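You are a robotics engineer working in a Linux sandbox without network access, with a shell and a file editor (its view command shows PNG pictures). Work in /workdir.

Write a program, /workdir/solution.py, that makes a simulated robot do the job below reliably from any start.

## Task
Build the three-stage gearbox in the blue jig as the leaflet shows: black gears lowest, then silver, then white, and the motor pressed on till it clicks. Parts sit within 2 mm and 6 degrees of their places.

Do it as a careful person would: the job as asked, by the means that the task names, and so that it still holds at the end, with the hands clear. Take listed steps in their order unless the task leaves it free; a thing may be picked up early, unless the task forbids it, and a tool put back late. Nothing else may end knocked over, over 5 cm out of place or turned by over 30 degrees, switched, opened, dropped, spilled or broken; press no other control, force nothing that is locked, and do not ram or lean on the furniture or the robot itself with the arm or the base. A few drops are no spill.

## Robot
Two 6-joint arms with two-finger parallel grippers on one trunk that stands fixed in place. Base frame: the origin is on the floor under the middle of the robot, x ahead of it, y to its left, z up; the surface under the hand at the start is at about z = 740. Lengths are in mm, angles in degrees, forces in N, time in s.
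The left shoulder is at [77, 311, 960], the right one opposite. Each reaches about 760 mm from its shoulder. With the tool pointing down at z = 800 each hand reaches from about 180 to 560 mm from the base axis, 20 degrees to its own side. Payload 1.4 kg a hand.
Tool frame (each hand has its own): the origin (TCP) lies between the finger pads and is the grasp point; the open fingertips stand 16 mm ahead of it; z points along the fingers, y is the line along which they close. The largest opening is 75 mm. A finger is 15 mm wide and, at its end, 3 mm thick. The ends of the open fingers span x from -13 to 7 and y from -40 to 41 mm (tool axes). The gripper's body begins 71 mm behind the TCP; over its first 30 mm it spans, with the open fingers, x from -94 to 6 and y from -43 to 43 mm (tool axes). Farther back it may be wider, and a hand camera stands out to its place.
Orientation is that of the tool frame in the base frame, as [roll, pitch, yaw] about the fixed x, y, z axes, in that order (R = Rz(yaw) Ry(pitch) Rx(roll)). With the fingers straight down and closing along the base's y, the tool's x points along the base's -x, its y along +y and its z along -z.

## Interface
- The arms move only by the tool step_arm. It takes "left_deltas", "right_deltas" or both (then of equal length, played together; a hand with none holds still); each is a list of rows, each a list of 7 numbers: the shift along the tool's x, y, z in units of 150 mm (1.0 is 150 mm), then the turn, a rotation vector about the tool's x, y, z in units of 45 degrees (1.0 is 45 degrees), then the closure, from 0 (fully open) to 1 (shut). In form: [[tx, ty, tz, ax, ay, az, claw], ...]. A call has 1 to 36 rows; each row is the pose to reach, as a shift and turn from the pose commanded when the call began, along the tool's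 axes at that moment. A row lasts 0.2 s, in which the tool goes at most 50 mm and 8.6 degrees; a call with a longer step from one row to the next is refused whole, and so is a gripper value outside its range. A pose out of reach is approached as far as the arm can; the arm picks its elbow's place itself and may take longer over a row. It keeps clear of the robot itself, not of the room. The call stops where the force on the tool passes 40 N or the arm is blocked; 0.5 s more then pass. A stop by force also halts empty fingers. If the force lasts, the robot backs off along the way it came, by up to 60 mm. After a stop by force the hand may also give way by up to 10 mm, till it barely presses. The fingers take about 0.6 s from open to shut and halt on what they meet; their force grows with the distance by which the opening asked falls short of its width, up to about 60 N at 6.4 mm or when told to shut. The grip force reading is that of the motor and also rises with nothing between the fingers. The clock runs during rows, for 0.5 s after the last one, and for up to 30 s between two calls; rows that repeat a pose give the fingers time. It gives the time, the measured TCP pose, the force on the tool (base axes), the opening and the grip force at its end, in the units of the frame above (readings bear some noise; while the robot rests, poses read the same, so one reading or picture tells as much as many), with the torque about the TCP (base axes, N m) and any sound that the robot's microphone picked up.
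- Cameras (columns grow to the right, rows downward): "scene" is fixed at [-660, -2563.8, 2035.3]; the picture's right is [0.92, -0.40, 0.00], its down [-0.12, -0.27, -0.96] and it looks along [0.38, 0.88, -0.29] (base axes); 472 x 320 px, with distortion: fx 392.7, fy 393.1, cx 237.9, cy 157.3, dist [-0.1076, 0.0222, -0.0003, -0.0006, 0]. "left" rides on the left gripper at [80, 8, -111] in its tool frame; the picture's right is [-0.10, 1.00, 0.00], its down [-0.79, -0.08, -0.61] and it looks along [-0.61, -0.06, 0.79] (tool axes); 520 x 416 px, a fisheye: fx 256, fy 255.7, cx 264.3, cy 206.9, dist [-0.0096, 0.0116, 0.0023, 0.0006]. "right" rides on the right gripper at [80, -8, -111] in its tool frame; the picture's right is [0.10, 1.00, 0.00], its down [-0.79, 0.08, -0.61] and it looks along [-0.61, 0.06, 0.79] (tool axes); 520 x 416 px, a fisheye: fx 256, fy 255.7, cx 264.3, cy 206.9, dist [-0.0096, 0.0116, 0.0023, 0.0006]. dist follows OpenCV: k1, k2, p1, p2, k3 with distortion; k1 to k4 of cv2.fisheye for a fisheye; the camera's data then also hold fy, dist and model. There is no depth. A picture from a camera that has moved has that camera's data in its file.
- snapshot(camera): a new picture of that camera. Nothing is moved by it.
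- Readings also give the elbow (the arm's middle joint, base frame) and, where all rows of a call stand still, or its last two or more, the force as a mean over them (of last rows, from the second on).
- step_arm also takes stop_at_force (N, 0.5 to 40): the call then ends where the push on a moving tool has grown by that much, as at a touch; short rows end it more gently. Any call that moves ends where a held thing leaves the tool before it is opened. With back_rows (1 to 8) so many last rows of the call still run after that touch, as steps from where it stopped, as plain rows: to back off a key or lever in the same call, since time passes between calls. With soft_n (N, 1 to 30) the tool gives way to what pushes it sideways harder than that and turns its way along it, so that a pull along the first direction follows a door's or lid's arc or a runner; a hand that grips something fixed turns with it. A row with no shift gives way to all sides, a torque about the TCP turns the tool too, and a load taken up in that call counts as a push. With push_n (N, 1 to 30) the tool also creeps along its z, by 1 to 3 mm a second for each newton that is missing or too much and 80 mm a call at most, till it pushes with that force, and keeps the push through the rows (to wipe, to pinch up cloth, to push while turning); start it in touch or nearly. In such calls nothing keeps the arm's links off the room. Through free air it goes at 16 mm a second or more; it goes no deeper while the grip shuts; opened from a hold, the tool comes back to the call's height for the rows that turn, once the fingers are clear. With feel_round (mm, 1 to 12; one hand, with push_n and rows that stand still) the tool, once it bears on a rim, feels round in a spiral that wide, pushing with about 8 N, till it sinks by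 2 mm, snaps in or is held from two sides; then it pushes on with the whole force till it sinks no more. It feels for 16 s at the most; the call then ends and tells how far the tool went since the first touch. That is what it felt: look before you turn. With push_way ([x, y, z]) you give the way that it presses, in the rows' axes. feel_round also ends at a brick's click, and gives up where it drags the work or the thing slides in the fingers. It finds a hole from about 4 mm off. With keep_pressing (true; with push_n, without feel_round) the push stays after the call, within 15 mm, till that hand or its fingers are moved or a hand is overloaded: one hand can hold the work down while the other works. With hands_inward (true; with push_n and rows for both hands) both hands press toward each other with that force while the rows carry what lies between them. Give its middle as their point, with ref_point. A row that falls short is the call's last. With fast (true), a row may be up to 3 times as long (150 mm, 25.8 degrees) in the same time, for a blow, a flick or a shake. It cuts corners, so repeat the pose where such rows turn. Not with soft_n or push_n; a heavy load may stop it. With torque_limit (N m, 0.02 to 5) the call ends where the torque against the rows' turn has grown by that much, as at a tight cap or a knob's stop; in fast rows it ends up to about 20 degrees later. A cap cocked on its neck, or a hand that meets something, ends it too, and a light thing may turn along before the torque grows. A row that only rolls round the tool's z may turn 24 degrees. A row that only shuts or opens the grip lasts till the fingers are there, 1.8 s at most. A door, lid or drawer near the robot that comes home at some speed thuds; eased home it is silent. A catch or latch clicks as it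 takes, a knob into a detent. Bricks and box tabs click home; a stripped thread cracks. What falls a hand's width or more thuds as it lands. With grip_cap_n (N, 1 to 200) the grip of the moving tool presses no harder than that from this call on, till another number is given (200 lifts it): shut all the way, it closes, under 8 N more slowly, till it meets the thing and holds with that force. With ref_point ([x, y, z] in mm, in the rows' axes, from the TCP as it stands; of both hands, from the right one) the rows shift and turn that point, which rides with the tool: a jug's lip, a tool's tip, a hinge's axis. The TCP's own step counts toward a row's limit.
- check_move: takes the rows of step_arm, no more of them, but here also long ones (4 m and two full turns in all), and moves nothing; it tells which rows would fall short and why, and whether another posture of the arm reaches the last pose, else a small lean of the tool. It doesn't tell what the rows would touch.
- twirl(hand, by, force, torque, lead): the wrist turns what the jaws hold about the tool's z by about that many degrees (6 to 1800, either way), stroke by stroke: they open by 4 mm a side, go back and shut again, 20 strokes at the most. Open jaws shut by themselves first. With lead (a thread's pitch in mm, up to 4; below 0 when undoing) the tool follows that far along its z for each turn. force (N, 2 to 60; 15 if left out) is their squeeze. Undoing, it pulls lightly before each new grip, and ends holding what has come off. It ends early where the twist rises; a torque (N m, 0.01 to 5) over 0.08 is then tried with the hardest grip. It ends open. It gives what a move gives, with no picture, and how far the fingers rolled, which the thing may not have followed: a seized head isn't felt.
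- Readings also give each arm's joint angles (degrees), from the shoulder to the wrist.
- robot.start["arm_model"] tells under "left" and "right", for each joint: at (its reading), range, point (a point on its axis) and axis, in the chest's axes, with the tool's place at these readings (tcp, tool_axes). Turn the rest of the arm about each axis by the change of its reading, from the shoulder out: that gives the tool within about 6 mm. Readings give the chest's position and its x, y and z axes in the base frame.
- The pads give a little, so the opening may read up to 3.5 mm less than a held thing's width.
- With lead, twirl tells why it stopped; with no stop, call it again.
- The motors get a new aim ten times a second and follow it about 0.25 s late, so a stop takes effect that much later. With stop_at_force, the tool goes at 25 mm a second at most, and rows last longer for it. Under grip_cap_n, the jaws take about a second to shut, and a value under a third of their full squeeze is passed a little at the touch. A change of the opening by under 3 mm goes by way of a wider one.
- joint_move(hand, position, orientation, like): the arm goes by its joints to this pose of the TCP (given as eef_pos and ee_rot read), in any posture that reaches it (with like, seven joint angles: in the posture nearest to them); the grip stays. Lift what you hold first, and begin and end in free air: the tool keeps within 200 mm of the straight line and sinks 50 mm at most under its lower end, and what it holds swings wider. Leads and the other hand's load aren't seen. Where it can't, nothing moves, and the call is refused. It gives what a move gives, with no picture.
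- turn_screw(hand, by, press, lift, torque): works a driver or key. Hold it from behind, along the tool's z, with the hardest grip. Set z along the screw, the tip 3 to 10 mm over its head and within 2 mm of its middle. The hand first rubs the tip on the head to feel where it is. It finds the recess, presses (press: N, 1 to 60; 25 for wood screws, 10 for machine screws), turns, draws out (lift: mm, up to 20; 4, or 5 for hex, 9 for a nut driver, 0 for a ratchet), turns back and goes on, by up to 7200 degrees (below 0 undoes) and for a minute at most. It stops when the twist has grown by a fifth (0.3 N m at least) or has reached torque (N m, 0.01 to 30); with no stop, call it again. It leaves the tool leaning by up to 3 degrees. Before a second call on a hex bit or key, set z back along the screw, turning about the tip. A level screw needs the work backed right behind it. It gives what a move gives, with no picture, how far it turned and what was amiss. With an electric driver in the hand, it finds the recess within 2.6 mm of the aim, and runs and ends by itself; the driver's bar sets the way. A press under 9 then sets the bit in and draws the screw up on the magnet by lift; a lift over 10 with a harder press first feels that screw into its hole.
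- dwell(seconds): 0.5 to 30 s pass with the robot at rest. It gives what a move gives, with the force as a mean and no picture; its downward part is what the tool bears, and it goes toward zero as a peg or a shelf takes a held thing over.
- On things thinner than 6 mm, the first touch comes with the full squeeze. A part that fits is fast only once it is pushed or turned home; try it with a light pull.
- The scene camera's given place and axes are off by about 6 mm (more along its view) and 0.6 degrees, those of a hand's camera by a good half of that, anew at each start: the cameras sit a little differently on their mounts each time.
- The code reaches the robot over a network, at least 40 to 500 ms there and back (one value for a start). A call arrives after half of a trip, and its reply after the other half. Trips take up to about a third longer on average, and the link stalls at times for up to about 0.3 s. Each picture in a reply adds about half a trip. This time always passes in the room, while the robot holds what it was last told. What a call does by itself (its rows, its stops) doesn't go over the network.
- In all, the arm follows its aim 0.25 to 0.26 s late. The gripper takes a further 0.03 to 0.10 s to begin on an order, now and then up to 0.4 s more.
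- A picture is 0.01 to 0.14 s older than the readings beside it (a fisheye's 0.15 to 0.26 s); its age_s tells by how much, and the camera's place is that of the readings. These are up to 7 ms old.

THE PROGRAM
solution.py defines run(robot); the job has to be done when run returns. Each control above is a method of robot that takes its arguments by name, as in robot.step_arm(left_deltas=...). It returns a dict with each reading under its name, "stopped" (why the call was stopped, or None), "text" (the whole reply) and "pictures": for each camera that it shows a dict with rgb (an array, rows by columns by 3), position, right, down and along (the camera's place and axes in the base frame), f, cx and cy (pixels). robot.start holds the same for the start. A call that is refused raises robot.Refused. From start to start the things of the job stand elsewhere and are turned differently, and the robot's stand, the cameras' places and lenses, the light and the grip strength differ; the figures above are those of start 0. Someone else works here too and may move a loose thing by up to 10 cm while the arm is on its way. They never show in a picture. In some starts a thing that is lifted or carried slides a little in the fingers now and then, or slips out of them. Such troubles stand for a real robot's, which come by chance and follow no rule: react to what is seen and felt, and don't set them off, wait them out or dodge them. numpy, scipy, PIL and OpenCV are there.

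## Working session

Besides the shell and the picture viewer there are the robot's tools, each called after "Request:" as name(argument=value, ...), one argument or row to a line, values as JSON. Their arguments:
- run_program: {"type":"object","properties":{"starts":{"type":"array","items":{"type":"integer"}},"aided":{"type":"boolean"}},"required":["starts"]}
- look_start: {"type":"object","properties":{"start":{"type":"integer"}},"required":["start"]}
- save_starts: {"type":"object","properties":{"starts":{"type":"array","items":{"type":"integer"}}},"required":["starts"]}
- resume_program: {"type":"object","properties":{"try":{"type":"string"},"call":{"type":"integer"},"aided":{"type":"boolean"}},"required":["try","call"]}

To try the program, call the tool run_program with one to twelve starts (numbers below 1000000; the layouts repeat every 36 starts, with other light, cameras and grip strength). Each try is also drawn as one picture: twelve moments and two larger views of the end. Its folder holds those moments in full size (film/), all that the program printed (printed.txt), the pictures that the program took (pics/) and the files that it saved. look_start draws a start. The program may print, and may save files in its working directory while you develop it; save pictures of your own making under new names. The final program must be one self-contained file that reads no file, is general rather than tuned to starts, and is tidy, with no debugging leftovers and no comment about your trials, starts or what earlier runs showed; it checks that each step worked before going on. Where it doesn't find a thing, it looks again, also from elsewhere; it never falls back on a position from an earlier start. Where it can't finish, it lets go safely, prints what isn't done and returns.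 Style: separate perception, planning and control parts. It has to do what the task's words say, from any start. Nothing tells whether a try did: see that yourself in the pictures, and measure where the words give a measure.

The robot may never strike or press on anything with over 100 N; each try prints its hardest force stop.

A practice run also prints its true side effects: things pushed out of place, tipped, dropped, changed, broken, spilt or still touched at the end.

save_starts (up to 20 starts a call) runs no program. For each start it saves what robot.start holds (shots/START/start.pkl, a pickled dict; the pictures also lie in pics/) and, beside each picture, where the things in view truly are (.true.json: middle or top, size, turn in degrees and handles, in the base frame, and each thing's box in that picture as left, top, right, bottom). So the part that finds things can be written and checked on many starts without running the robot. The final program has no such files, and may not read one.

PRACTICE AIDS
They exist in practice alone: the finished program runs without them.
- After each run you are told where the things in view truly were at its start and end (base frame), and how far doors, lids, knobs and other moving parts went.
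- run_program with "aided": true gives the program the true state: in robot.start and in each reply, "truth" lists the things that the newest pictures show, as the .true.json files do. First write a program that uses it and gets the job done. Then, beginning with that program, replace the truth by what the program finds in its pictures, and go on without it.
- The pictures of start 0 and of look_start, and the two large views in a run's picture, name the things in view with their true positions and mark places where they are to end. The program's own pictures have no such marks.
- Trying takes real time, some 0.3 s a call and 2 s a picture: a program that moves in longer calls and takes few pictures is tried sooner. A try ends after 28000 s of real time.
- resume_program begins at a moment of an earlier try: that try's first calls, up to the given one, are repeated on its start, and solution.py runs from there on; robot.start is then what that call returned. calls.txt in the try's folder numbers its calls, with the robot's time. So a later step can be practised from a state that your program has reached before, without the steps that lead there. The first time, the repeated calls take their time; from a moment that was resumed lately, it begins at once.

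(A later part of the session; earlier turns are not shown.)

```bash
cd /workdir; f(){ awk -v a="$2" -v b="$3" '$0~a{p=1} $0~b&&p&&$0!~a{exit} p' runs/038_start$1/trace.txt | grep -E "== STEP|PRINT|STOP|SURVEY|GONE|plan |see inspect|see pick|take" | cut -c1-175 | head -$4; }; f 243 "STEP 18" "STEP 19" 30; echo; f 233 "STEP 1 " "STEP 2" 16;  echo; f 233 "STEP 3 " "STEP 4" 30; echo; f 221 "STEP 3 " "STEP 4" 30
```

```text
1108 == STEP 18 motor clock 1908 cpu 112 []
1108   plan motor -0.37 [485.4 341.9 771.3] yaw 90.0 tilt 100.0 left pitch 6 cost 100.0  RAKE
1111      see inspect motor 0.87/1  [482.7 343.  774. ] yaw -91.8 tilt 99.3 TRUE ge [521.0, 341.0] z722 yaw 88 tilt 100
1111   plan motor -0.43 [482.7 343.  774. ] yaw -91.8 tilt 99.3 left pitch 6 cost 100.0  RAKE
1120   plan motor -0.40 [484.3 343.9 771.3] yaw 90.0 tilt 100.0 left pitch 6 cost 100.0  RAKE
1123      see inspect motor 0.87/0  [482.7 343.8 773.6] yaw 88.6 tilt 99.4 TRUE ge [521.0, 341.0] z722 yaw 88 tilt 100
1123   plan motor -0.42 [482.7 343.8 773.6] yaw 88.6 tilt 99.4 left pitch 6 cost 100.0  RAKE
1132   plan motor -0.39 [483.7 343.9 771.3] yaw 90.0 tilt 100.0 left pitch 6 cost 100.0  RAKE
1135      see inspect motor 0.86/0  [482.7 343.8 773.8] yaw 88.5 tilt 99.3 TRUE ge [521.0, 341.0] z722 yaw 88 tilt 100
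1135   plan motor -0.42 [482.7 343.8 773.8] yaw 88.5 tilt 99.3 left pitch 6 cost 100.0  RAKE
1144   plan motor -0.39 [485.  345.2 771.3] yaw 90.0 tilt 100.0 left pitch 6 cost 100.0  RAKE
1147      see inspect motor 0.85/0  [482.3 344.3 773.4] yaw 88.4 tilt 99.3 TRUE ge [521.0, 341.0] z722 yaw 88 tilt 100
1147   plan motor -0.41 [482.3 344.3 773.4] yaw 88.4 tilt 99.3 left pitch 6 cost 100.0  RAKE
1156   plan motor -0.40 [484.1 343.9 771.3] yaw 90.0 tilt 100.0 left pitch 6 cost 100.0  RAKE
1159      see inspect motor 0.83/1  [482.6 344.1 774.2] yaw -91.5 tilt 99.4 TRUE ge [521.0, 341.0] z722 yaw 88 tilt 100
1159   plan motor -0.43 [482.6 344.1 774.2] yaw -91.5 tilt 99.4 left pitch 6 cost 100.0  RAKE
1169   plan motor -0.41 [484.5 344.4 771.3] yaw 90.0 tilt 100.0 left pitch 6 cost 100.0  RAKE
1172      see inspect motor 0.88/0  [483.4 343.6 773.7] yaw 89.0 tilt 99.4 TRUE ge [522.0, 341.0] z722 yaw 89 tilt 100
1172   plan motor -0.42 [483.4 343.6 773.7] yaw 89.0 tilt 99.4 left pitch 6 cost 100.0  RAKE
1182   plan motor -0.40 [484.6 346.5 771.3] yaw 90.0 tilt 100.0 left pitch 6 cost 100.0  RAKE
1185      see inspect motor 0.86/0  [483.6 344.2 773.7] yaw 89.6 tilt 99.3 TRUE ge [522.0, 341.0] z722 yaw 89 tilt 100
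1185   plan motor -0.43 [483.6 344.2 773.7] yaw 89.6 tilt 99.3 left pitch 6 cost 100.0  RAKE
1194   plan motor -0.42 [486.4 346.7 771.3] yaw 90.0 tilt 100.0 left pitch 6 cost 100.0  RAKE
1197      see inspect motor 0.87/0  [483.9 344.3 773.5] yaw 90.1 tilt 99.4 TRUE ge [522.0, 342.0] z722 yaw 90 tilt 100
1197   plan motor -0.43 [483.9 344.3 773.5] yaw 90.1 tilt 99.4 left pitch 6 cost 100.0  RAKE
1206   plan motor -0.41 [486.7 343.8 771.3] yaw 90.0 tilt 100.0 left pitch 6 cost 100.0  RAKE
1209      see inspect motor 0.87/0  [483.6 343.7 773.5] yaw 90.2 tilt 99.5 TRUE ge [523.0, 342.0] z722 yaw 90 tilt 100
1209   plan motor -0.44 [483.6 343.7 773.5] yaw 90.2 tilt 99.5 left pitch 6 cost 100.0  RAKE
1218   plan motor -0.41 [485.7 345.5 771.3] yaw 90.0 tilt 100.0 left pitch 6 cost 100.0  RAKE
1221      see inspect motor 0.89/0  [484.5 343.3 773.4] yaw 90.4 tilt 99.3 TRUE ge [523.0, 342.0] z722 yaw 90 tilt 100

  73 == STEP 1 cover clock 133 cpu 12 []
  73   plan cover 1.03 [490.4 320.6 746. ] yaw 90.0 tilt 0.0 left pitch 15 cost 0.8  
  77      see inspect cover 0.26/21 BAD [486.  321.1 750.5] yaw 80.7 tilt 14.3 TRUE ge [605.0, 273.0] z720 yaw 108 tilt 62
  81   GONE cover [490.39 320.58 765.5 ] TRUE ge [605.0, 273.0] z720 yaw 108 tilt 62
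  81   plan cover 0.00 [703.4 304.2 754.2] yaw -154.9 tilt 62.0 left pitch 39 cost 32.8 RELAY [ 380. -280.  740.] yaw 120.0 tilt 0.0 
  93   GONE cover [703.44 321.43 763.4 ] TRUE ge [605.0, 273.0] z720 yaw 108 tilt 62
  93   plan cover 1.01 [541.5 307.5 746. ] yaw 45.0 tilt 0.0 left pitch 15 cost 1.8  
  99   GONE cover [541.46 307.49 765.5 ] TRUE ge [605.0, 273.0] z720 yaw 108 tilt 62
  99   plan cover 1.39 [487.9 214.6 746. ] yaw 120.0 tilt 0.0 left pitch 15 cost 0.2  
 102      see inspect cover 0.28/4 BAD [473.2 206.5 750.2] yaw -140.2 tilt 17.8 TRUE ge [605.0, 273.0] z720 yaw 108 tilt 62
 105   GONE cover [487.94 214.62 765.5 ] TRUE ge [605.0, 273.0] z720 yaw 108 tilt 62
 105   plan cover 1.38 [472.  290.7 746. ] yaw 45.0 tilt 0.0 left pitch 15 cost 1.8  
 108      see inspect cover 0.32/4 BAD [491.7 305.7 751.2] yaw -113.2 tilt 11.9 TRUE ge [605.0, 273.0] z720 yaw 108 tilt 62
 114   GONE cover [472.02 290.72 765.5 ] TRUE ge [605.0, 273.0] z720 yaw 108 tilt 62
 114   plan cover 1.28 [378.6 406.3 759.1] yaw 60.0 tilt 62.0 left pitch 34 cost 14.8  
 117      see inspect cover 0.38/0 BAD [400.9 398.3 746. ] yaw 113.7 tilt 0.0 TRUE ge [605.0, 273.0] z720 yaw 108 tilt 62

 584 == STEP 3 spindle clock 1213 cpu 191 []
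 584   plan spindle 0.93 [382.4 363.  746. ] yaw 0.0 tilt 0.0 left pitch 15 cost 0.5  
 588      see inspect spindle 0.31/5 BAD [388.2 364.2 748.4] yaw 77.3 tilt 40.7 TRUE ou [699.0, 327.0] z723 yaw -161 tilt 69
 591   GONE spindle [382.45 362.96 775.5 ] TRUE ou [699.0, 327.0] z723 yaw -161 tilt 69
 591   plan spindle 0.00 [362.2 425.2 740. ] yaw 0.0 tilt 0.0 left pitch 15 cost 0.6  
 594      see inspect spindle 0.35/5 BAD [386.2 421.5 751.4] yaw 135.9 tilt 10.8 TRUE ou [699.0, 327.0] z723 yaw -161 tilt 69
 600   GONE spindle [362.22 425.16 769.5 ] TRUE ou [699.0, 327.0] z723 yaw -161 tilt 69
 600   plan spindle 0.77 [446.1 362.7 746. ] yaw 0.0 tilt 0.0 left pitch 15 cost 0.5  
 603      see inspect spindle 0.35/10 BAD [449.8 360.5 750.3] yaw 72.2 tilt 47.5 TRUE ou [699.0, 327.0] z723 yaw -161 tilt 69
 606   GONE spindle [446.12 362.69 775.5 ] TRUE ou [699.0, 327.0] z723 yaw -161 tilt 69
 606   plan spindle 0.00 [685.7 329.8 740. ] yaw 0.0 tilt 0.0 left pitch 42 cost 9.5  
 609      see inspect spindle 0.89/1  [668.4 323.5 746. ] yaw -3.4 tilt 70.4 TRUE ou [699.0, 327.0] z723 yaw -161 tilt 69
 609   plan spindle -0.31 [668.4 323.5 746. ] yaw -3.4 tilt 70.4 left pitch 45 cost 100.3  RAKE
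 619   plan spindle -0.27 [673.9 325.5 744.6] yaw -0.0 tilt 70.0 left pitch 48 cost 100.5  RAKE
 622      see inspect spindle 0.82/1  [664.6 321.5 743.1] yaw -58.9 tilt 68.0 TRUE ou [699.0, 326.0] z721 yaw -148 tilt 69
 622   plan spindle -0.37 [664.6 321.5 743.1] yaw -58.9 tilt 68.0 left pitch 48 cost 100.5  RAKE
 632   plan spindle 0.00 [670.4 326.6 744.6] yaw -0.0 tilt 70.0 left pitch 45 cost 100.5  RAKE
 635      see inspect spindle 0.73/2  [661.6 321.9 743.4] yaw -48.5 tilt 66.6 TRUE ou [697.0, 325.0] z720 yaw -140 tilt 70
 635   plan spindle -0.37 [661.6 321.9 743.4] yaw -48.5 tilt 66.6 left pitch 45 cost 100.4  RAKE
 646   plan spindle 0.01 [672.2 326.1 744.6] yaw -0.0 tilt 70.0 left pitch 48 cost 100.5  RAKE
 649      see inspect spindle 0.92/2  [667.3 321.8 743.7] yaw -54.3 tilt 69.0 TRUE ou [696.0, 324.0] z720 yaw -140 tilt 70
 649   plan spindle -0.38 [667.3 321.8 743.7] yaw -54.3 tilt 69.0 left pitch 48 cost 100.5  RAKE
 658   plan spindle 0.08 [657.7 324.8 744.6] yaw -0.0 tilt 70.0 left pitch 45 cost 100.2  RAKE
 661      see inspect spindle 0.92/0  [652.7 322.8 745.5] yaw 77.4 tilt 71.3 TRUE ou [683.0, 323.0] z720 yaw -144 tilt 70
 661   plan spindle -0.37 [652.7 322.8 745.5] yaw 77.4 tilt 71.3 left pitch 45 cost 100.2  RAKE
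 672   plan spindle 0.02 [654.7 325.9 744.6] yaw -0.0 tilt 70.0 left pitch 42 cost 100.1  RAKE
 675      see inspect spindle 0.92/1  [650.3 322.  746. ] yaw 74.8 tilt 71.7 TRUE ou [681.0, 323.0] z720 yaw -144 tilt 70
 675   plan spindle -0.31 [650.3 322.  746. ] yaw 74.8 tilt 71.7 left pitch 45 cost 100.2  RAKE
 692   plan spindle 0.89 [475.6 280.3 746. ] yaw 0.0 tilt 0.0 left pitch 15 cost 0.3  
 698   GONE spindle [475.6  280.31 775.5 ] TRUE ou [679.0, 322.0] z720 yaw -143 tilt 70

 158 == STEP 3 spindle clock 282 cpu 16 []
 158   plan spindle 0.00 [357.3 223.  740. ] yaw 0.0 tilt 0.0 right pitch 29 cost 4.1  
 162      see inspect spindle 0.73/0  [360.1 218.4 742.1] yaw 26.2 tilt 0.4 TRUE ou [356.0, 219.0] z740 yaw -62 tilt 0
 162   plan spindle 0.00 [360.1 218.4 742.1] yaw 26.2 tilt 0.4 right pitch 29 cost 3.0  
 166      see pick spindle 0.76/5  [359.5 218.9 742. ] yaw 26.6 tilt 0.4 TRUE ou [356.0, 219.0] z740 yaw -62 tilt 0
 171     take spindle tips 40.1
 172   STOP [60.49 62.39 26.22 58.57 -1.1   4.98] d in row 10 (right hand): the held thing left the tool; the commanded pose is now the measured one | 
 172  PRINT The spindle is tried again: stopped in row 10 (right hand): the held thing left the tool; the commanded pose is now the measured one.
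 179   plan spindle -0.37 [322.5 247.7 740. ] yaw 0.0 tilt 0.0 right pitch 36 cost 6.2  
 196   GONE spindle [322.45 247.66 769.5 ] TRUE ou [338.0, 236.0] z716 yaw -98 tilt 69
 196  SURVEY
 236   plan spindle -0.29 [317.5 245.  740. ] yaw 0.0 tilt 0.0 right pitch 29 cost 5.2  
 241      see inspect spindle 0.80/1  [365.6 218.6 745.6] yaw 136.1 tilt 68.4 TRUE ou [338.0, 236.0] z716 yaw -98 tilt 69
 241   plan spindle 0.04 [365.6 218.6 745.6] yaw 136.1 tilt 68.4 left pitch 46 cost 23.0 RELAY [420. -80. 740.] yaw 10.0 tilt 0.0 
 246      see inspect spindle 0.84/1  [363.6 218.1 745. ] yaw 135.8 tilt 64.4 TRUE ou [338.0, 236.0] z716 yaw -98 tilt 69
 246   plan spindle 0.68 [363.6 218.1 745. ] yaw 135.8 tilt 64.4 left pitch 41 cost 17.4 RELAY [420. -80. 740.] yaw 20.0 tilt 0.0 
 251      see pick spindle 0.71/9  [362.9 218.5 745.4] yaw 133.9 tilt 65.6 TRUE ou [338.0, 236.0] z716 yaw -98 tilt 69
 255     take spindle tips 12.7
 263   plan spindle 0.68 [417.  -81.2 740. ] yaw 20.0 tilt 0.0 right pitch 15 cost 0.2  
 276   GONE spindle [416.96 -81.17 769.5 ] TRUE ou [425.0, -53.0] z720 yaw -179 tilt 69
 276  SURVEY
 315   plan spindle 0.00 [398.2 319.7 792.6] yaw 60.0 tilt 141.0 left pitch 0 cost 100.0  RAKE
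 318      see inspect spindle 0.50/0  [390.4 334.1 792.1] yaw -1.9 tilt 144.8 TRUE ou [425.0, -53.0] z720 yaw -179 tilt 69
 318   plan spindle 0.00 [390.4 334.1 792.1] yaw -1.9 tilt 144.8 left pitch 0 cost 100.0  RAKE
 330   plan spindle 0.00 [407.  346.4 740. ] yaw 0.0 tilt 0.0 left pitch 36 cost 7.6  
 333      see inspect spindle 0.52/1  [376.6 373.1 744.7] yaw 30.1 tilt 77.1 TRUE ou [425.0, -53.0] z720 yaw -179 tilt 69
 333   plan spindle 0.00 [376.6 373.1 744.7] yaw 30.1 tilt 77.1 left pitch 26 cost 22.0  
 338      see pick spindle 0.16/11 BAD [376.6 373.1 744.7] yaw 30.1 tilt 77.1 TRUE ou [425.0, -53.0] z720 yaw -179 tilt 69
 338  PRINT The spindle is tried again: it is not under the hand.
 343   plan spindle 0.00 [408.4 349.7 740. ] yaw 0.0 tilt 0.0 left pitch 36 cost 9.6  
```

```bash
cd /workdir; wc -l src/*.py; cat src/50_job.py
```

```text
   100 src/00_head.py
   144 src/10_solids.py
   161 src/11_things.py
    77 src/12_chain.py
    63 src/20_picture.py
   135 src/21_belief.py
   136 src/22_edges.py
   150 src/23_colours.py
   200 src/24_bench.py
   228 src/25_search.py
    77 src/30_space.py
   225 src/31_planner.py
   262 src/40_arm.py
   575 src/50_job.py
  2533 total


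# ================================================================ the job

@dataclass(eq=False)
class Seat:
    """Where a part belongs: at its home in the jig's frame, resting on the part in another seat.

    Coming down, the part meets a pin, a bore or a dowel at each of the entry heights. It is let
    go at the release height, and may then lie beside its home by the play, a twist.
    """
    name: str
    kind: Kind
    base: 'Seat'
    home: np.ndarray
    entries: tuple = ()
    release: float = 1.0
    play: tuple = (.3, .3, .2, .15, .15, .5)
    colour: str = None
    part: Thing = None

    @property
    def offset(self):
        return inverse(self.base.home) @ self.home

    @property
    def pose(self):
        return self.base.part.pose @ self.offset

    def mismatch(self, part):
        """How far a part's shade is from the colour that the seat needs."""
        darkest, lightest = PLANET_SHADES.get(self.colour, (-np.inf, np.inf))
        return max(darkest - part.shade, 0, part.shade - lightest)

    def suits(self, part):
        """Whether a part may be one for this seat. A gear's colour is sure only from close by."""
        return part.kind is self.kind and not (part.inspected and self.mismatch(part))


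def leaflet():
    """The jig and then the seats, in the order of the leaflet's steps. One pin of each disc points away from the robot."""
    pins = turn('z', -90)
    jig = Seat('jig', JIG, None, np.eye(4))
    housing = Seat('cover', COVER, jig, shift(z=22), (14, DOWEL_LENGTH))
    disc = Seat('spindle', SPINDLE, housing, pins @ shift(z=13), (46,), 3, (.3, .3, .2, .1, .1, 3))
    seats = [jig, housing, Seat('bearing', BEARING, housing, shift(z=51), (5,), 2), disc]
    for colour, ring, planet_height, ring_height in zip(PLANET_SHADES, RINGS, (64, 79, 94), (56, 74, 89)):
        if colour != 'black':
            home = pins @ shift(z=planet_height - 14.5)
            disc = Seat(f'carrier for the {colour} stage', CARRIER, jig, home, (9,), 4.5, (1, 1, .2, .2, .2, 3))
            seats.append(disc)
        for number, angle in enumerate(PIN_ANGLES, 1):
            home = pins @ turn('z', angle) @ shift(PIN_CIRCLE, 0, planet_height)
            seats.append(Seat(f'{colour} planet {number}', PLANET, disc, home, (PIN_LENGTH,), 3.5, (.4, .4, .3, .3, .3, 1), colour))
        housing = Seat(ring.name, ring, housing, shift(z=ring_height), (planet_height + 9.5 - ring_height, DOWEL_LENGTH))
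        seats.append(housing)
    return seats + [Seat('motor', MOTOR, housing, shift(z=95), (7,), 0)]


class Scout:
    """Takes the arms' cameras round the bench."""
    SURVEY = [(0, 300, -10), (-36, 330, -10), (-38, 500, 15), (-10, 500, 15), (20, 500, 15), (36, 310, -10)]
    JIG_VIEWS = [(240, 0, 10, 10), (220, 55, 15, 15), (200, 30, 30, 20), (220, -30, 30, 10), (230, -55, 10, 25), (250, 0, 0, 35)]

    def __init__(self, bench, arms, planner):
        self.bench, self.arms, self.planner = bench, arms, planner
        self.rounds = 0

    def park(self, arm):
        goal = arm.chain.solve(hand_pose(arm.chain, 65 * arm.side, 330, 980, 0))
        if abs(arm.q - goal).max() > 5:
            arm.move(*self.planner.route(arm, goal))

    def go(self, arm, q):
        """Takes an arm to a posture, with the other arm out of the way."""
        self.park(self.arms[arm is self.arms[0]])
        arm.move(*self.planner.route(arm, q), rest=2)

    def pictures(self, arm, postures):
        """A picture from each of the postures that the arm can get to."""
        for q in postures:
            if q is None:
                continue
            try:
                self.go(arm, q)
            except Setback as setback:
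                print(f'A view is left out: {setback}.')
            else:
                yield arm.picture()

    def survey(self):
        """Pictures of the whole bench, each time from other places."""
        swing, roll = wrap(12 * self.rounds, 36), 25 * (self.rounds % 2)
        self.rounds += 1
        return [picture for arm in self.arms for picture in self.pictures(arm, [
            arm.chain.solve(hand_pose(arm.chain, (azimuth + swing) * arm.side, radius, TABLE + 190, pitch, roll))
            for azimuth, radius, pitch in self.SURVEY])]

    def calibrate(self, arm, jig, earlier):
        """Learns an arm's errors, and the jig's place, from views of the jig all round."""
        pictures, seen = [picture for picture in earlier if picture.sensor is arm.sensor], 0
        for picture in self.pictures(arm, (self.planner.view(arm, jig.middle() + (0, 0, 10), *view) for view in self.JIG_VIEWS)):
            seen += self.bench.observe(picture, jig).good
            pictures.append(picture)
        if seen >= 3:
            self.bench.see_fingers(pictures)
        return seen >= 3

    def find_jig(self, pictures):
        """Picks the jig from the pictures one by one, as the cameras do not agree yet."""
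        options = []
        for picture in pictures:
            for guess in Finder(self.bench, [picture]).find([JIG]):
                options.append((guess.density * guess.gain, guess.thing.pose))
                self.bench.forget(guess.thing)
        if not options:
            return None
        pose = max(options, key=lambda option: option[0])[1]
        yaw = 90 + wrap(heading(pose[:3, 0]) - 90, 180)
        return self.bench.add(Thing(JIG, shift(*pose[:2, 3], TABLE) @ turn('z', yaw)), [15, 15, .1, .03, .03, 7])

    def explore(self):
        """Finds the jig, calibrates both arms on it, and finds everything else."""
        for _ in range(3):
            pictures = self.survey()
            jig = self.find_jig(pictures)
            if jig and all(self.calibrate(arm, jig, pictures) for arm in self.arms[::-1]):
                self.bench.table = Table()
                finder = Finder(self.bench, pictures)
                finder.find_fixtures(jig)
                finder.find_parts()
                if any(map(self.bench.lacks, PARTS)):
                    Finder(self.bench, self.survey()).find_parts()
                return jig
            if jig:
                self.bench.forget(jig)
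        raise Setback('the jig is not to be found')

    def look_round(self, point, kind):
        """Looks round a point from up to three sides, till no part of a kind is lacking."""
        arm = min(self.arms, key=lambda arm: length(point - arm.chain.base) - 60 * (length(point - arm.tool()[:3, 3]) < 200))
        point = np.r_[point[:2], TABLE]
        for picture in self.pictures(arm, (self.planner.view(arm, point, 290, roll, 5, 5) for roll in (0, 60, -60))):
            Finder(self.bench, [picture]).find_parts()
            if not self.bench.lacks(kind):
                return

    def look_everywhere(self, kind):
        """Finds all loose parts anew. If one of a kind is still lacking, mirages and fallen parts get a chance."""
        pictures = self.survey()
        for part in self.bench.loose_parts():
            self.bench.forget(part)
        finder = Finder(self.bench, pictures)
        finder.find_parts()
        if self.bench.lacks(kind):
            self.bench.mirages.clear()
            self.bench.fallen.add(kind)
            finder.find_parts()


class Fitter:
    """Takes parts from the bench and fits them, one at a time."""
    TRIES, HOVER, SINK, SQUEEZE = 14, 4.0, 5.0, 6.5
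    PROBES = [(0, 0, 0), (0, 0, 0), (-1.6, 0, 0), (1.6, 0, 0), (0, 1.6, 0), (0, -1.6, 0), (0, 0, 3), (0, 0, -3)]
    HAND_WEIGHTS = (1, 1, .1, .25, .25, .15)
    SHUNNED = [('walled',), (), ('far', 'tight')]

    def __init__(self, bench, planner, scout, seats):
        self.bench, self.planner, self.scout, self.seats = bench, planner, scout, seats
        self.arm, self.part, self.handicaps = scout.arms[0], None, np.zeros(2)

    @property
    def holding(self):
        return bool(self.part and self.part.holder)

    @property
    def stack(self):
        return [seat.part for seat in self.seats if seat.part]

    def housing(self):
        """The top part of the housing, or the bare jig."""
        return [thing for thing in self.stack if thing.kind.period == 180][-1]

    def on_stack(self, part):
        return length((part.middle() - self.stack[0].middle())[:2]) < 32

    def fit(self, seat):
        """Fits a part to its seat, trying again after each setback, and then rather with the other arm."""
        setbacks, self.handicaps = 0, np.zeros(2)
        for tries in range(self.TRIES):
            try:
                if setbacks:
                    self.recover(seat, regrip=setbacks > 1 or seat.kind is PLANET)
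                if not self.holding and not (self.part and self.part.fitted):
                    setbacks = 0
                    self.fetch(seat, self.SHUNNED[tries % 3])
                inserting = self.holding
                if inserting:
                    self.insert(seat)
                if self.has_gone_home(felt=inserting and 'thud' not in self.arm.heard):
                    seat.part, self.part = self.part, None
                    return
                print(f'The {seat.name} has not gone home.')
                setbacks = 0
            except Setback as setback:
                print(f'The {seat.name} is tried again: {setback}.')
                setbacks += 1
            self.handicaps[self.scout.arms.index(self.arm)] += 2 * tries
        raise Setback(f'the {seat.name} could not be fitted')

    def recover(self, seat, regrip):
        """Backs the working hand off. A part that it does not hold is looked for anew: at its
        seat if it was last over the stack, otherwise round where it was."""
        arm, part = self.arm, self.part
        if not part:
            return
        arm.grip(arm.asked_opening)
        if self.holding and arm.opening < part.kind.width - 4:
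            self.let_go(Planner.RELEASE_GAP)
        if arm.tool()[2, 3] < TABLE + 190:
            arm.rise(35 if self.holding else max(35, part.highest() + 25 - arm.fingertips()[2]))
        if self.holding:
            if regrip:
                self.set_down(self.planner.spare_pose(arm, part))
        elif self.on_stack(part):
            self.bench.put(part, seat.base.part, seat.offset, seat.play)
        else:
            if not part.inspected:
                self.bench.mirages.append(part)
            self.lose_part()

    def lose_part(self):
        """Forgets where the part was, and looks round that place for it."""
        part, self.part = self.part, None
        self.bench.forget(part)
        self.bench.fallen |= {PLANET} & {part.kind}
        self.scout.look_round(part.middle(), part.kind)

    # ------------------------------------------------------------ fetching a part

    def candidates(self, seat):
        """The loose parts that may be for a seat, the likeliest first. The darkest gears go first."""
        return sorted(filter(seat.suits, self.bench.loose_parts()), key=lambda part: (
            not self.on_stack(part), seat.mismatch(part) > 0.3, part.shade * bool(seat.colour) - 0.25 * (part is self.part)))

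    def fetch(self, seat, shunned):
        """Ends with the part for a seat in a hand, gripped in a way that suits the seat.
        The arm that has had a look at it is favoured, more so with each look."""
        relays, seen, handicaps, rounds = 0, None, self.handicaps.copy(), self.scout.rounds
        for _ in range(20):
            if not self.candidates(seat) and self.scout.rounds < rounds + 2:
                self.part = None
                self.scout.look_everywhere(seat.kind)
            if not self.candidates(seat):
                raise Setback('it is not to be found')
            part = self.part = self.candidates(seat)[0]
            plan = self.planner.plan(part, shift(z=seat.release) @ seat.pose, handicaps, relays, () if self.on_stack(part) else shunned)
            arm = self.arm = plan.arm
            self.planner.failed.append(part.pose @ plan.grasp)
            if self.approach(plan.grasp, unseen=part is not seen):
                again, seen = part.inspected, self.inspect()
                handicaps = handicaps * again + (2 + 10 * again) * np.array([other is not arm for other in self.scout.arms])
            elif plan.stroke is not None:
                self.rake(plan)
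                shunned = ()
            else:
                self.pick(plan.grasp, low=plan.relay is not None)
                if plan.relay is not None:
                    self.set_down(plan.relay)
                    relays, seen, handicaps = relays + 1, None, np.zeros(2)
            self.planner.failed.pop()
            if self.holding:
                return
        raise Setback('it could not be taken')

    def approach(self, grasp, unseen):
        """Takes the hand over the part, and returns whether a look at it is due. A part that is
        hidden from there, or a gear that may lie on its side, is first looked at from elsewhere."""
        arm, part, kind = self.arm, self.part, self.part.kind
        above = shift(z=max(42, kind.shape.height - kind.grip_height + 22)) @ part.pose @ grasp
        way = difference(above, arm.tool())
        arm.asked_opening = min(kind.width + Planner.PICK_GAP, Gripper.WIDEST)
        hidden = not self.on_stack(part) and self.bench.hidden_share((above @ arm.sensor.mount)[:3, 3], part) > 0.4
        in_doubt = unseen and (hidden or kind is PLANET and kind in self.bench.fallen)
        view = self.planner.clear_view(arm, part) if in_doubt else None
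        if unseen or length(way[:3]) > 12 or length(way[3:]) > 12:
            self.scout.go(arm, arm.aim(above) if view is None else view)
        return unseen or length(way[:3]) > 60 and not hidden

    def inspect(self):
        """Finds the part anew from close by, and returns it. If it has gone, it is looked for nearby."""
        part, picture = self.part, self.arm.picture()
        if self.on_stack(part):
            self.bench.loosen(part, Bench.LOOSE)
            if self.bench.observe(picture, part).good or part.inspected:
                return part
        self.bench.forget(part)
        self.part = Finder(self.bench, [picture]).find_near(part)
        if self.part:
            self.part.inspected = not (part.kind is PLANET and self.part.toppled())
        else:
            self.bench.mirages.append(part)
            self.scout.look_round(part.middle(), part.kind)
        return self.part

    def rake(self, plan):
        """Draws the part along with shut fingers, and looks where it has got to."""
        arm, part = self.arm, self.part
        start = part.pose @ plan.grasp
        arm.grip(0)
        arm.poise(start, arm.fingertips(), 10, self.HAND_WEIGHTS, 1.5, 4)
        arm.dip(arm.fingertips(), (arm.tool() - start)[2, 3] + 8)
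        arm.glide(shift(*plan.stroke - (0, 0, 8)) @ start, 0.1, free=False)
        arm.rise(50)
        arm.grip(Gripper.WIDEST)
        part.place = shift(*plan.stroke / 2) @ part.place
        self.lose_part()

    def pick(self, grasp, low):
        """Grips the part and lifts it. Flat parts leave little room, so the floor is felt for
        first. A low grip stays down there."""
        arm, part, kind = self.arm, self.part, self.part.kind
        arm.poise(part.pose @ grasp, arm.fingertips(), 10, self.HAND_WEIGHTS, 2.5, 1)
        picture = arm.picture()
        if not self.bench.observe(picture, part, lenient=True).fair and self.bench.hidden_share(picture.eye, part) < 0.5:
            raise Setback('it is not under the hand')
        if kind in SMALL_PARTS and not self.on_stack(part) and not part.toppled():
            self.feel_floor(grasp)
            grasp = shift(z=low * (0.5 - kind.grip_height)) @ grasp
        for tries in itertools.count():
            error = arm.error(part.pose @ grasp, arm.fingertips())
            if abs(error[2]) < kind.grip_slack and length(error[:2]) < 3.5:
                break
            if tries > 6:
                raise Setback('the fingers do not get down beside it')
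            arm.poise(part.pose @ grasp, arm.fingertips(), 8, self.HAND_WEIGHTS, 0.9, 4)
            arm.dip(arm.fingertips(), -arm.error(part.pose @ grasp, arm.fingertips())[2], free=True)
        arm.grip(kind.width - self.SQUEEZE)
        if not -2.4 < arm.opening - kind.width < 0.8:
            arm.grip(kind.width + Planner.PICK_GAP)
            raise Setback('the fingers did not close on it')
        self.bench.take(part, arm.sensor)
        arm.drive.load(kind.mass)
        arm.rise(55 if kind is SPINDLE else 30)

    def feel_floor(self, grasp):
        """Lowers the open fingers beside the part till they rest on the floor."""
        arm, part = self.arm, self.part
        arm.poise(shift(z=-part.kind.grip_height) @ part.pose @ grasp, arm.fingertips(), 11, self.HAND_WEIGHTS, 0.9, 4)
        arm.dip(arm.fingertips(), arm.fingertips()[2] - part.pose[2, 3] + 3)
        for depth in (7, 7, 10, 14, 18):
            before = arm.fingertips()[2]
            arm.dip(arm.fingertips(), depth)
            if before - 1.5 < arm.fingertips()[2] and -8 < arm.fingertips()[2] - part.pose[2, 3] < 4:
                self.bench.touch_floor(part, arm.sensor)
                return
        raise Setback('the fingers do not get down to the floor')

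    def check_grip(self, picture):
        """Finds the held part in a picture; it may have slid in the fingers, or out of them."""
        if self.arm.opening < self.part.kind.width - 4:
            raise Setback('it has slipped out of the fingers')
        self.bench.follow_grip(picture, self.part)

    def let_go(self, gap):
        """Opens the fingers by a gap."""
        part = self.part
        part.place, part.holder = part.pose, None
        self.arm.drive.load(0)
        self.arm.grip(part.kind.width + gap)

    def set_down(self, pose):
        """Lays the held part on the mat."""
        arm, part = self.arm, self.part
        self.scout.go(arm, arm.aim(shift(z=25) @ pose @ inverse(part.place)))
        self.check_grip(arm.picture())
        arm.poise(pose @ inverse(part.place), part.pose[:3, 3], self.HOVER + 1, (.2, .2, .15, .8, .8, .1), 0.9, 4)
        arm.dip(part.pose[:3, 3], (part.pose - pose)[2, 3] + self.SINK)
        self.let_go(Planner.PICK_GAP)
        part.place = shift(*(part.pose - pose)[:2, 3]) @ pose
        self.bench.belief.reset(part, np.diag(Bench.UPRIGHT ** 2))
        arm.rise(part.kind.shape.height - part.kind.grip_height + 20)

    # ------------------------------------------------------------ fitting it

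    def look_at_stack(self):
        """Takes a picture and learns from the jig, the top housing part and the top disc in it.
        While a disc is being filled, its gears show how it is turned."""
        picture, stack = self.arm.picture(), self.stack
        discs = [thing for thing in stack if thing.kind.period == 120]
        gears = stack[stack.index(discs[-1]) + 1:] if self.part.kind is PLANET else []
        for thing in dict.fromkeys([stack[0], self.housing(), *gears, *discs[-1:]]):
            self.bench.observe(picture, thing)
        return picture

    def insert(self, seat):
        """Takes the held part to its seat and lets it go there. A motor that has clicked on stays on."""
        arm, part = self.arm, self.part
        alike = turn('z', np.arange(0, 360, part.kind.period or 10))
        raised = shift(z=seat.release + 3) @ seat.pose
        part.place = part.place @ inverse(self.planner.best_pose(arm, part, raised @ alike, True)) @ raised
        top = max(thing.highest() for thing in self.stack)
        self.scout.go(arm, arm.aim(self.tool_over(seat, top - seat.pose[2, 3] + 12)))
        self.check_grip(self.look_at_stack())
        arm.heard = ''
        try:
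            for entry in seat.entries:
                self.enter(seat, entry)
            if part.kind is MOTOR:
                self.click_on()
            else:
                self.lower(seat)
        except Setback:
            if not arm.clicked:
                raise
        self.free_fingers()
        self.unsettle(seat.base, 5)
        self.bench.put(part, seat.base.part, seat.offset, seat.play)
        self.let_go(min(Planner.RELEASE_GAP, 0.4 * part.kind.width))
        arm.rise(part.kind.shape.height - part.kind.grip_height + 22)

    def free_fingers(self):
        """Lifts the fingertips out of the ring round a carrier: opened there, they would wedge in it."""
        arm, part = self.arm, self.part
        for _ in range(4 * (part.kind is CARRIER)):
            depth = self.housing().highest() - DOWEL_LENGTH - arm.fingertips()[2]
            if depth < -1:
                arm.grip(part.kind.width + Planner.RELEASE_GAP)
                if arm.opening > arm.asked_opening - 3:
                    return
                arm.grip(part.kind.width - self.SQUEEZE)
            arm.rise(max(depth + 2.5, 2), 0.1)

    def unsettle(self, seat, yaw):
        """Allows for a disc's having been pushed about within its play and turned, with its gears."""
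        if seat.kind.period == 120:
            self.bench.loosen(seat.part, (0.7 * seat.play[0], 0.7 * seat.play[1], 0, 0, 0, yaw))
            for rider in self.seats:
                if rider.base is seat and rider.part:
                    self.bench.put(rider.part, seat.part, rider.offset, rider.play)

    def tool_over(self, seat, height, aside=np.eye(4)):
        """The tool's pose that holds the part at a height over its seat, and a little aside in the seat's frame."""
        return shift(z=height) @ seat.pose @ aside @ inverse(self.part.place)

    def height(self, seat):
        return self.part.pose[2, 3] - seat.pose[2, 3]

    def tip(self):
        """The middle of the held part's face that meets the stack."""
        return apply(self.part.pose, (0, 0, {COVER: 25, MOTOR: 5}.get(self.part.kind, 0)))

    def weights(self, upward=0.15):
        """How much each of the six errors of the held part's pose matters."""
        tilt = 0.15 + self.part.kind.shape.radius / 150
        return 1, 1, upward, tilt, tilt, {0: .02, 120: .3, 180: .6}[self.part.kind.period]

    def hover(self, seat, entry, aside):
        """Brings the held part onto the shoulder's arc through an entry."""
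        if entry == seat.entries[0]:
            self.arm.poise(self.tool_over(seat, entry, aside), self.tip(), self.HOVER, self.weights(), 0.8, 3)
            self.check_grip(self.look_at_stack())
        self.arm.poise(self.tool_over(seat, entry, aside), self.tip(), self.HOVER, self.weights(), 0.45, 6)

    def enter(self, seat, entry):
        """Lowers the held part past an entry. If it stays on top, it is tried a little aside.
        A part that only binds on the dowels drops home when it is let go."""
        arm, dowels = self.arm, entry == DOWEL_LENGTH
        outward = turn('z', heading(self.tip() - arm.chain.base) - heading(seat.pose[:3, 0]))[:2, :2]
        inside = entry - min(2.5, entry / 3)
        for tries, (*offset, yaw) in enumerate(self.PROBES[:2 if dowels else 8 if seat.kind is MOTOR else 6]):
            if tries:
                self.unsettle(seat.base, 2)
                arm.rise(7, 0.1)
            self.hover(seat, entry, shift(*outward @ offset) @ turn('z', yaw))
            arm.dip(self.tip(), self.height(seat) - entry + self.SINK)
            if self.height(seat) > inside:
                arm.press(self.tip(), 5)
            if self.height(seat) < inside or arm.clicked:
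                return
            self.bench.touch(self.part, seat.base.part, seat.pose[2, 3] + entry - 0.4)
        if not dowels:
            raise Setback('it does not go in')

    def lower(self, seat):
        """Takes the part on down to its release height. What has play is drawn to the middle of it."""
        if self.height(seat) > seat.release + 10:
            self.arm.glide(self.tool_over(seat, seat.release), 0.06, free=False)
        self.sink(seat)
        if seat.kind in (SPINDLE, CARRIER, PLANET):
            goal = shift(z=seat.release + 1) @ self.stack[0].pose @ seat.home @ inverse(self.part.place)
            self.arm.settle(goal, self.tip(), np.diag(self.weights(upward=0.3)), 0.8, 3)
            self.sink(seat)
        if seat.kind is PLANET and self.height(seat) > seat.release + 2.7:
            raise Setback('it does not go down')

    def sink(self, seat):
        for _ in range(2):
            if self.height(seat) > seat.release + 2.5:
                self.arm.dip(self.tip(), self.height(seat) - seat.release + 1)

    def click_on(self):
        """Presses the motor on, harder each time, till it has clicked."""
        for force in (6, 12, 20):
            self.arm.press(self.tip(), force)
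            if self.arm.clicked:
                return
        raise Setback('it does not click')

    def has_gone_home(self, felt):
        """Looks whether the part sits in its seat; in doubt, from other sides too. The motor has
        to have clicked. A part that shows only faintly counts if it was felt to go in. What seems
        sunk below the seat is the part under it."""
        arm, part = self.arm, self.part
        if part.kind is MOTOR and arm.clicked:
            return True
        fits, offsets, allowed = [], [], {180: 1.8, 120: 3.0, 0: 3.6}[part.kind.period]
        least, glimpsed = (0.6, False) if part.kind is PLANET else (Fit.LEAST_SUPPORT, True)
        for roll in (0, 50, -50):
            if roll or not felt:
                view = self.planner.view(arm, part.middle(), 190, roll, 5, 20)
                if view is None:
                    continue
                self.scout.go(arm, view)
            picture = self.look_at_stack()
            if part.kind is PLANET:
                glimpsed |= self.bench.observe(picture, part).good
            fit, offset = self.bench.misplacement(picture, part)
            sunk = part.kind.period and fit.pose[2, 3] < part.pose[2, 3] - 4
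            if fit.support > least and not sunk:
                fits.append(fit)
                offsets.append(offset)
                if part.kind is not MOTOR and (felt or len(fits) > 1) and np.median(offsets) < allowed * (1 if roll else 0.8):
                    return True
        if fits:
            part.place, part.fitted = max(fits, key=lambda fit: fit.support).pose, False
            self.bench.belief.reset(part, np.diag(Bench.LOOSE ** 2))
        elif felt and glimpsed:
            return True
        else:
            self.lose_part()
        return False

    def build(self):
        """Fills the seats that are still empty, in their order."""
        if not self.stack:
            self.seats[0].part = self.scout.explore()
        for seat in self.seats:
            if not seat.part:
                self.fit(seat)

    def withdraw(self):
        """Sets down what a hand may still hold, and takes both hands clear."""
        for _ in range(3):
            try:
                if self.holding:
                    self.recover(next(seat for seat in self.seats if not seat.part), regrip=True)
                for arm in self.scout.arms:
                    self.scout.park(arm)
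                return
            except Setback as setback:
                print(f'The hands are not clear yet: {setback}.')


def run(robot):
    bench, seats = Bench(), leaflet()
    arms = [Arm(robot, name, bench.belief) for name in ('right', 'left')]
    planner = Planner(bench, arms)
    fitter = Fitter(bench, planner, Scout(bench, arms, planner), seats)
    try:
        fitter.build()
        print('The gearbox is built.')
    except Setback as setback:
        print(f'Not finished: {setback}. Still to fit:', ', '.join(seat.name for seat in seats[1:] if not seat.part))
    fitter.withdraw()
```

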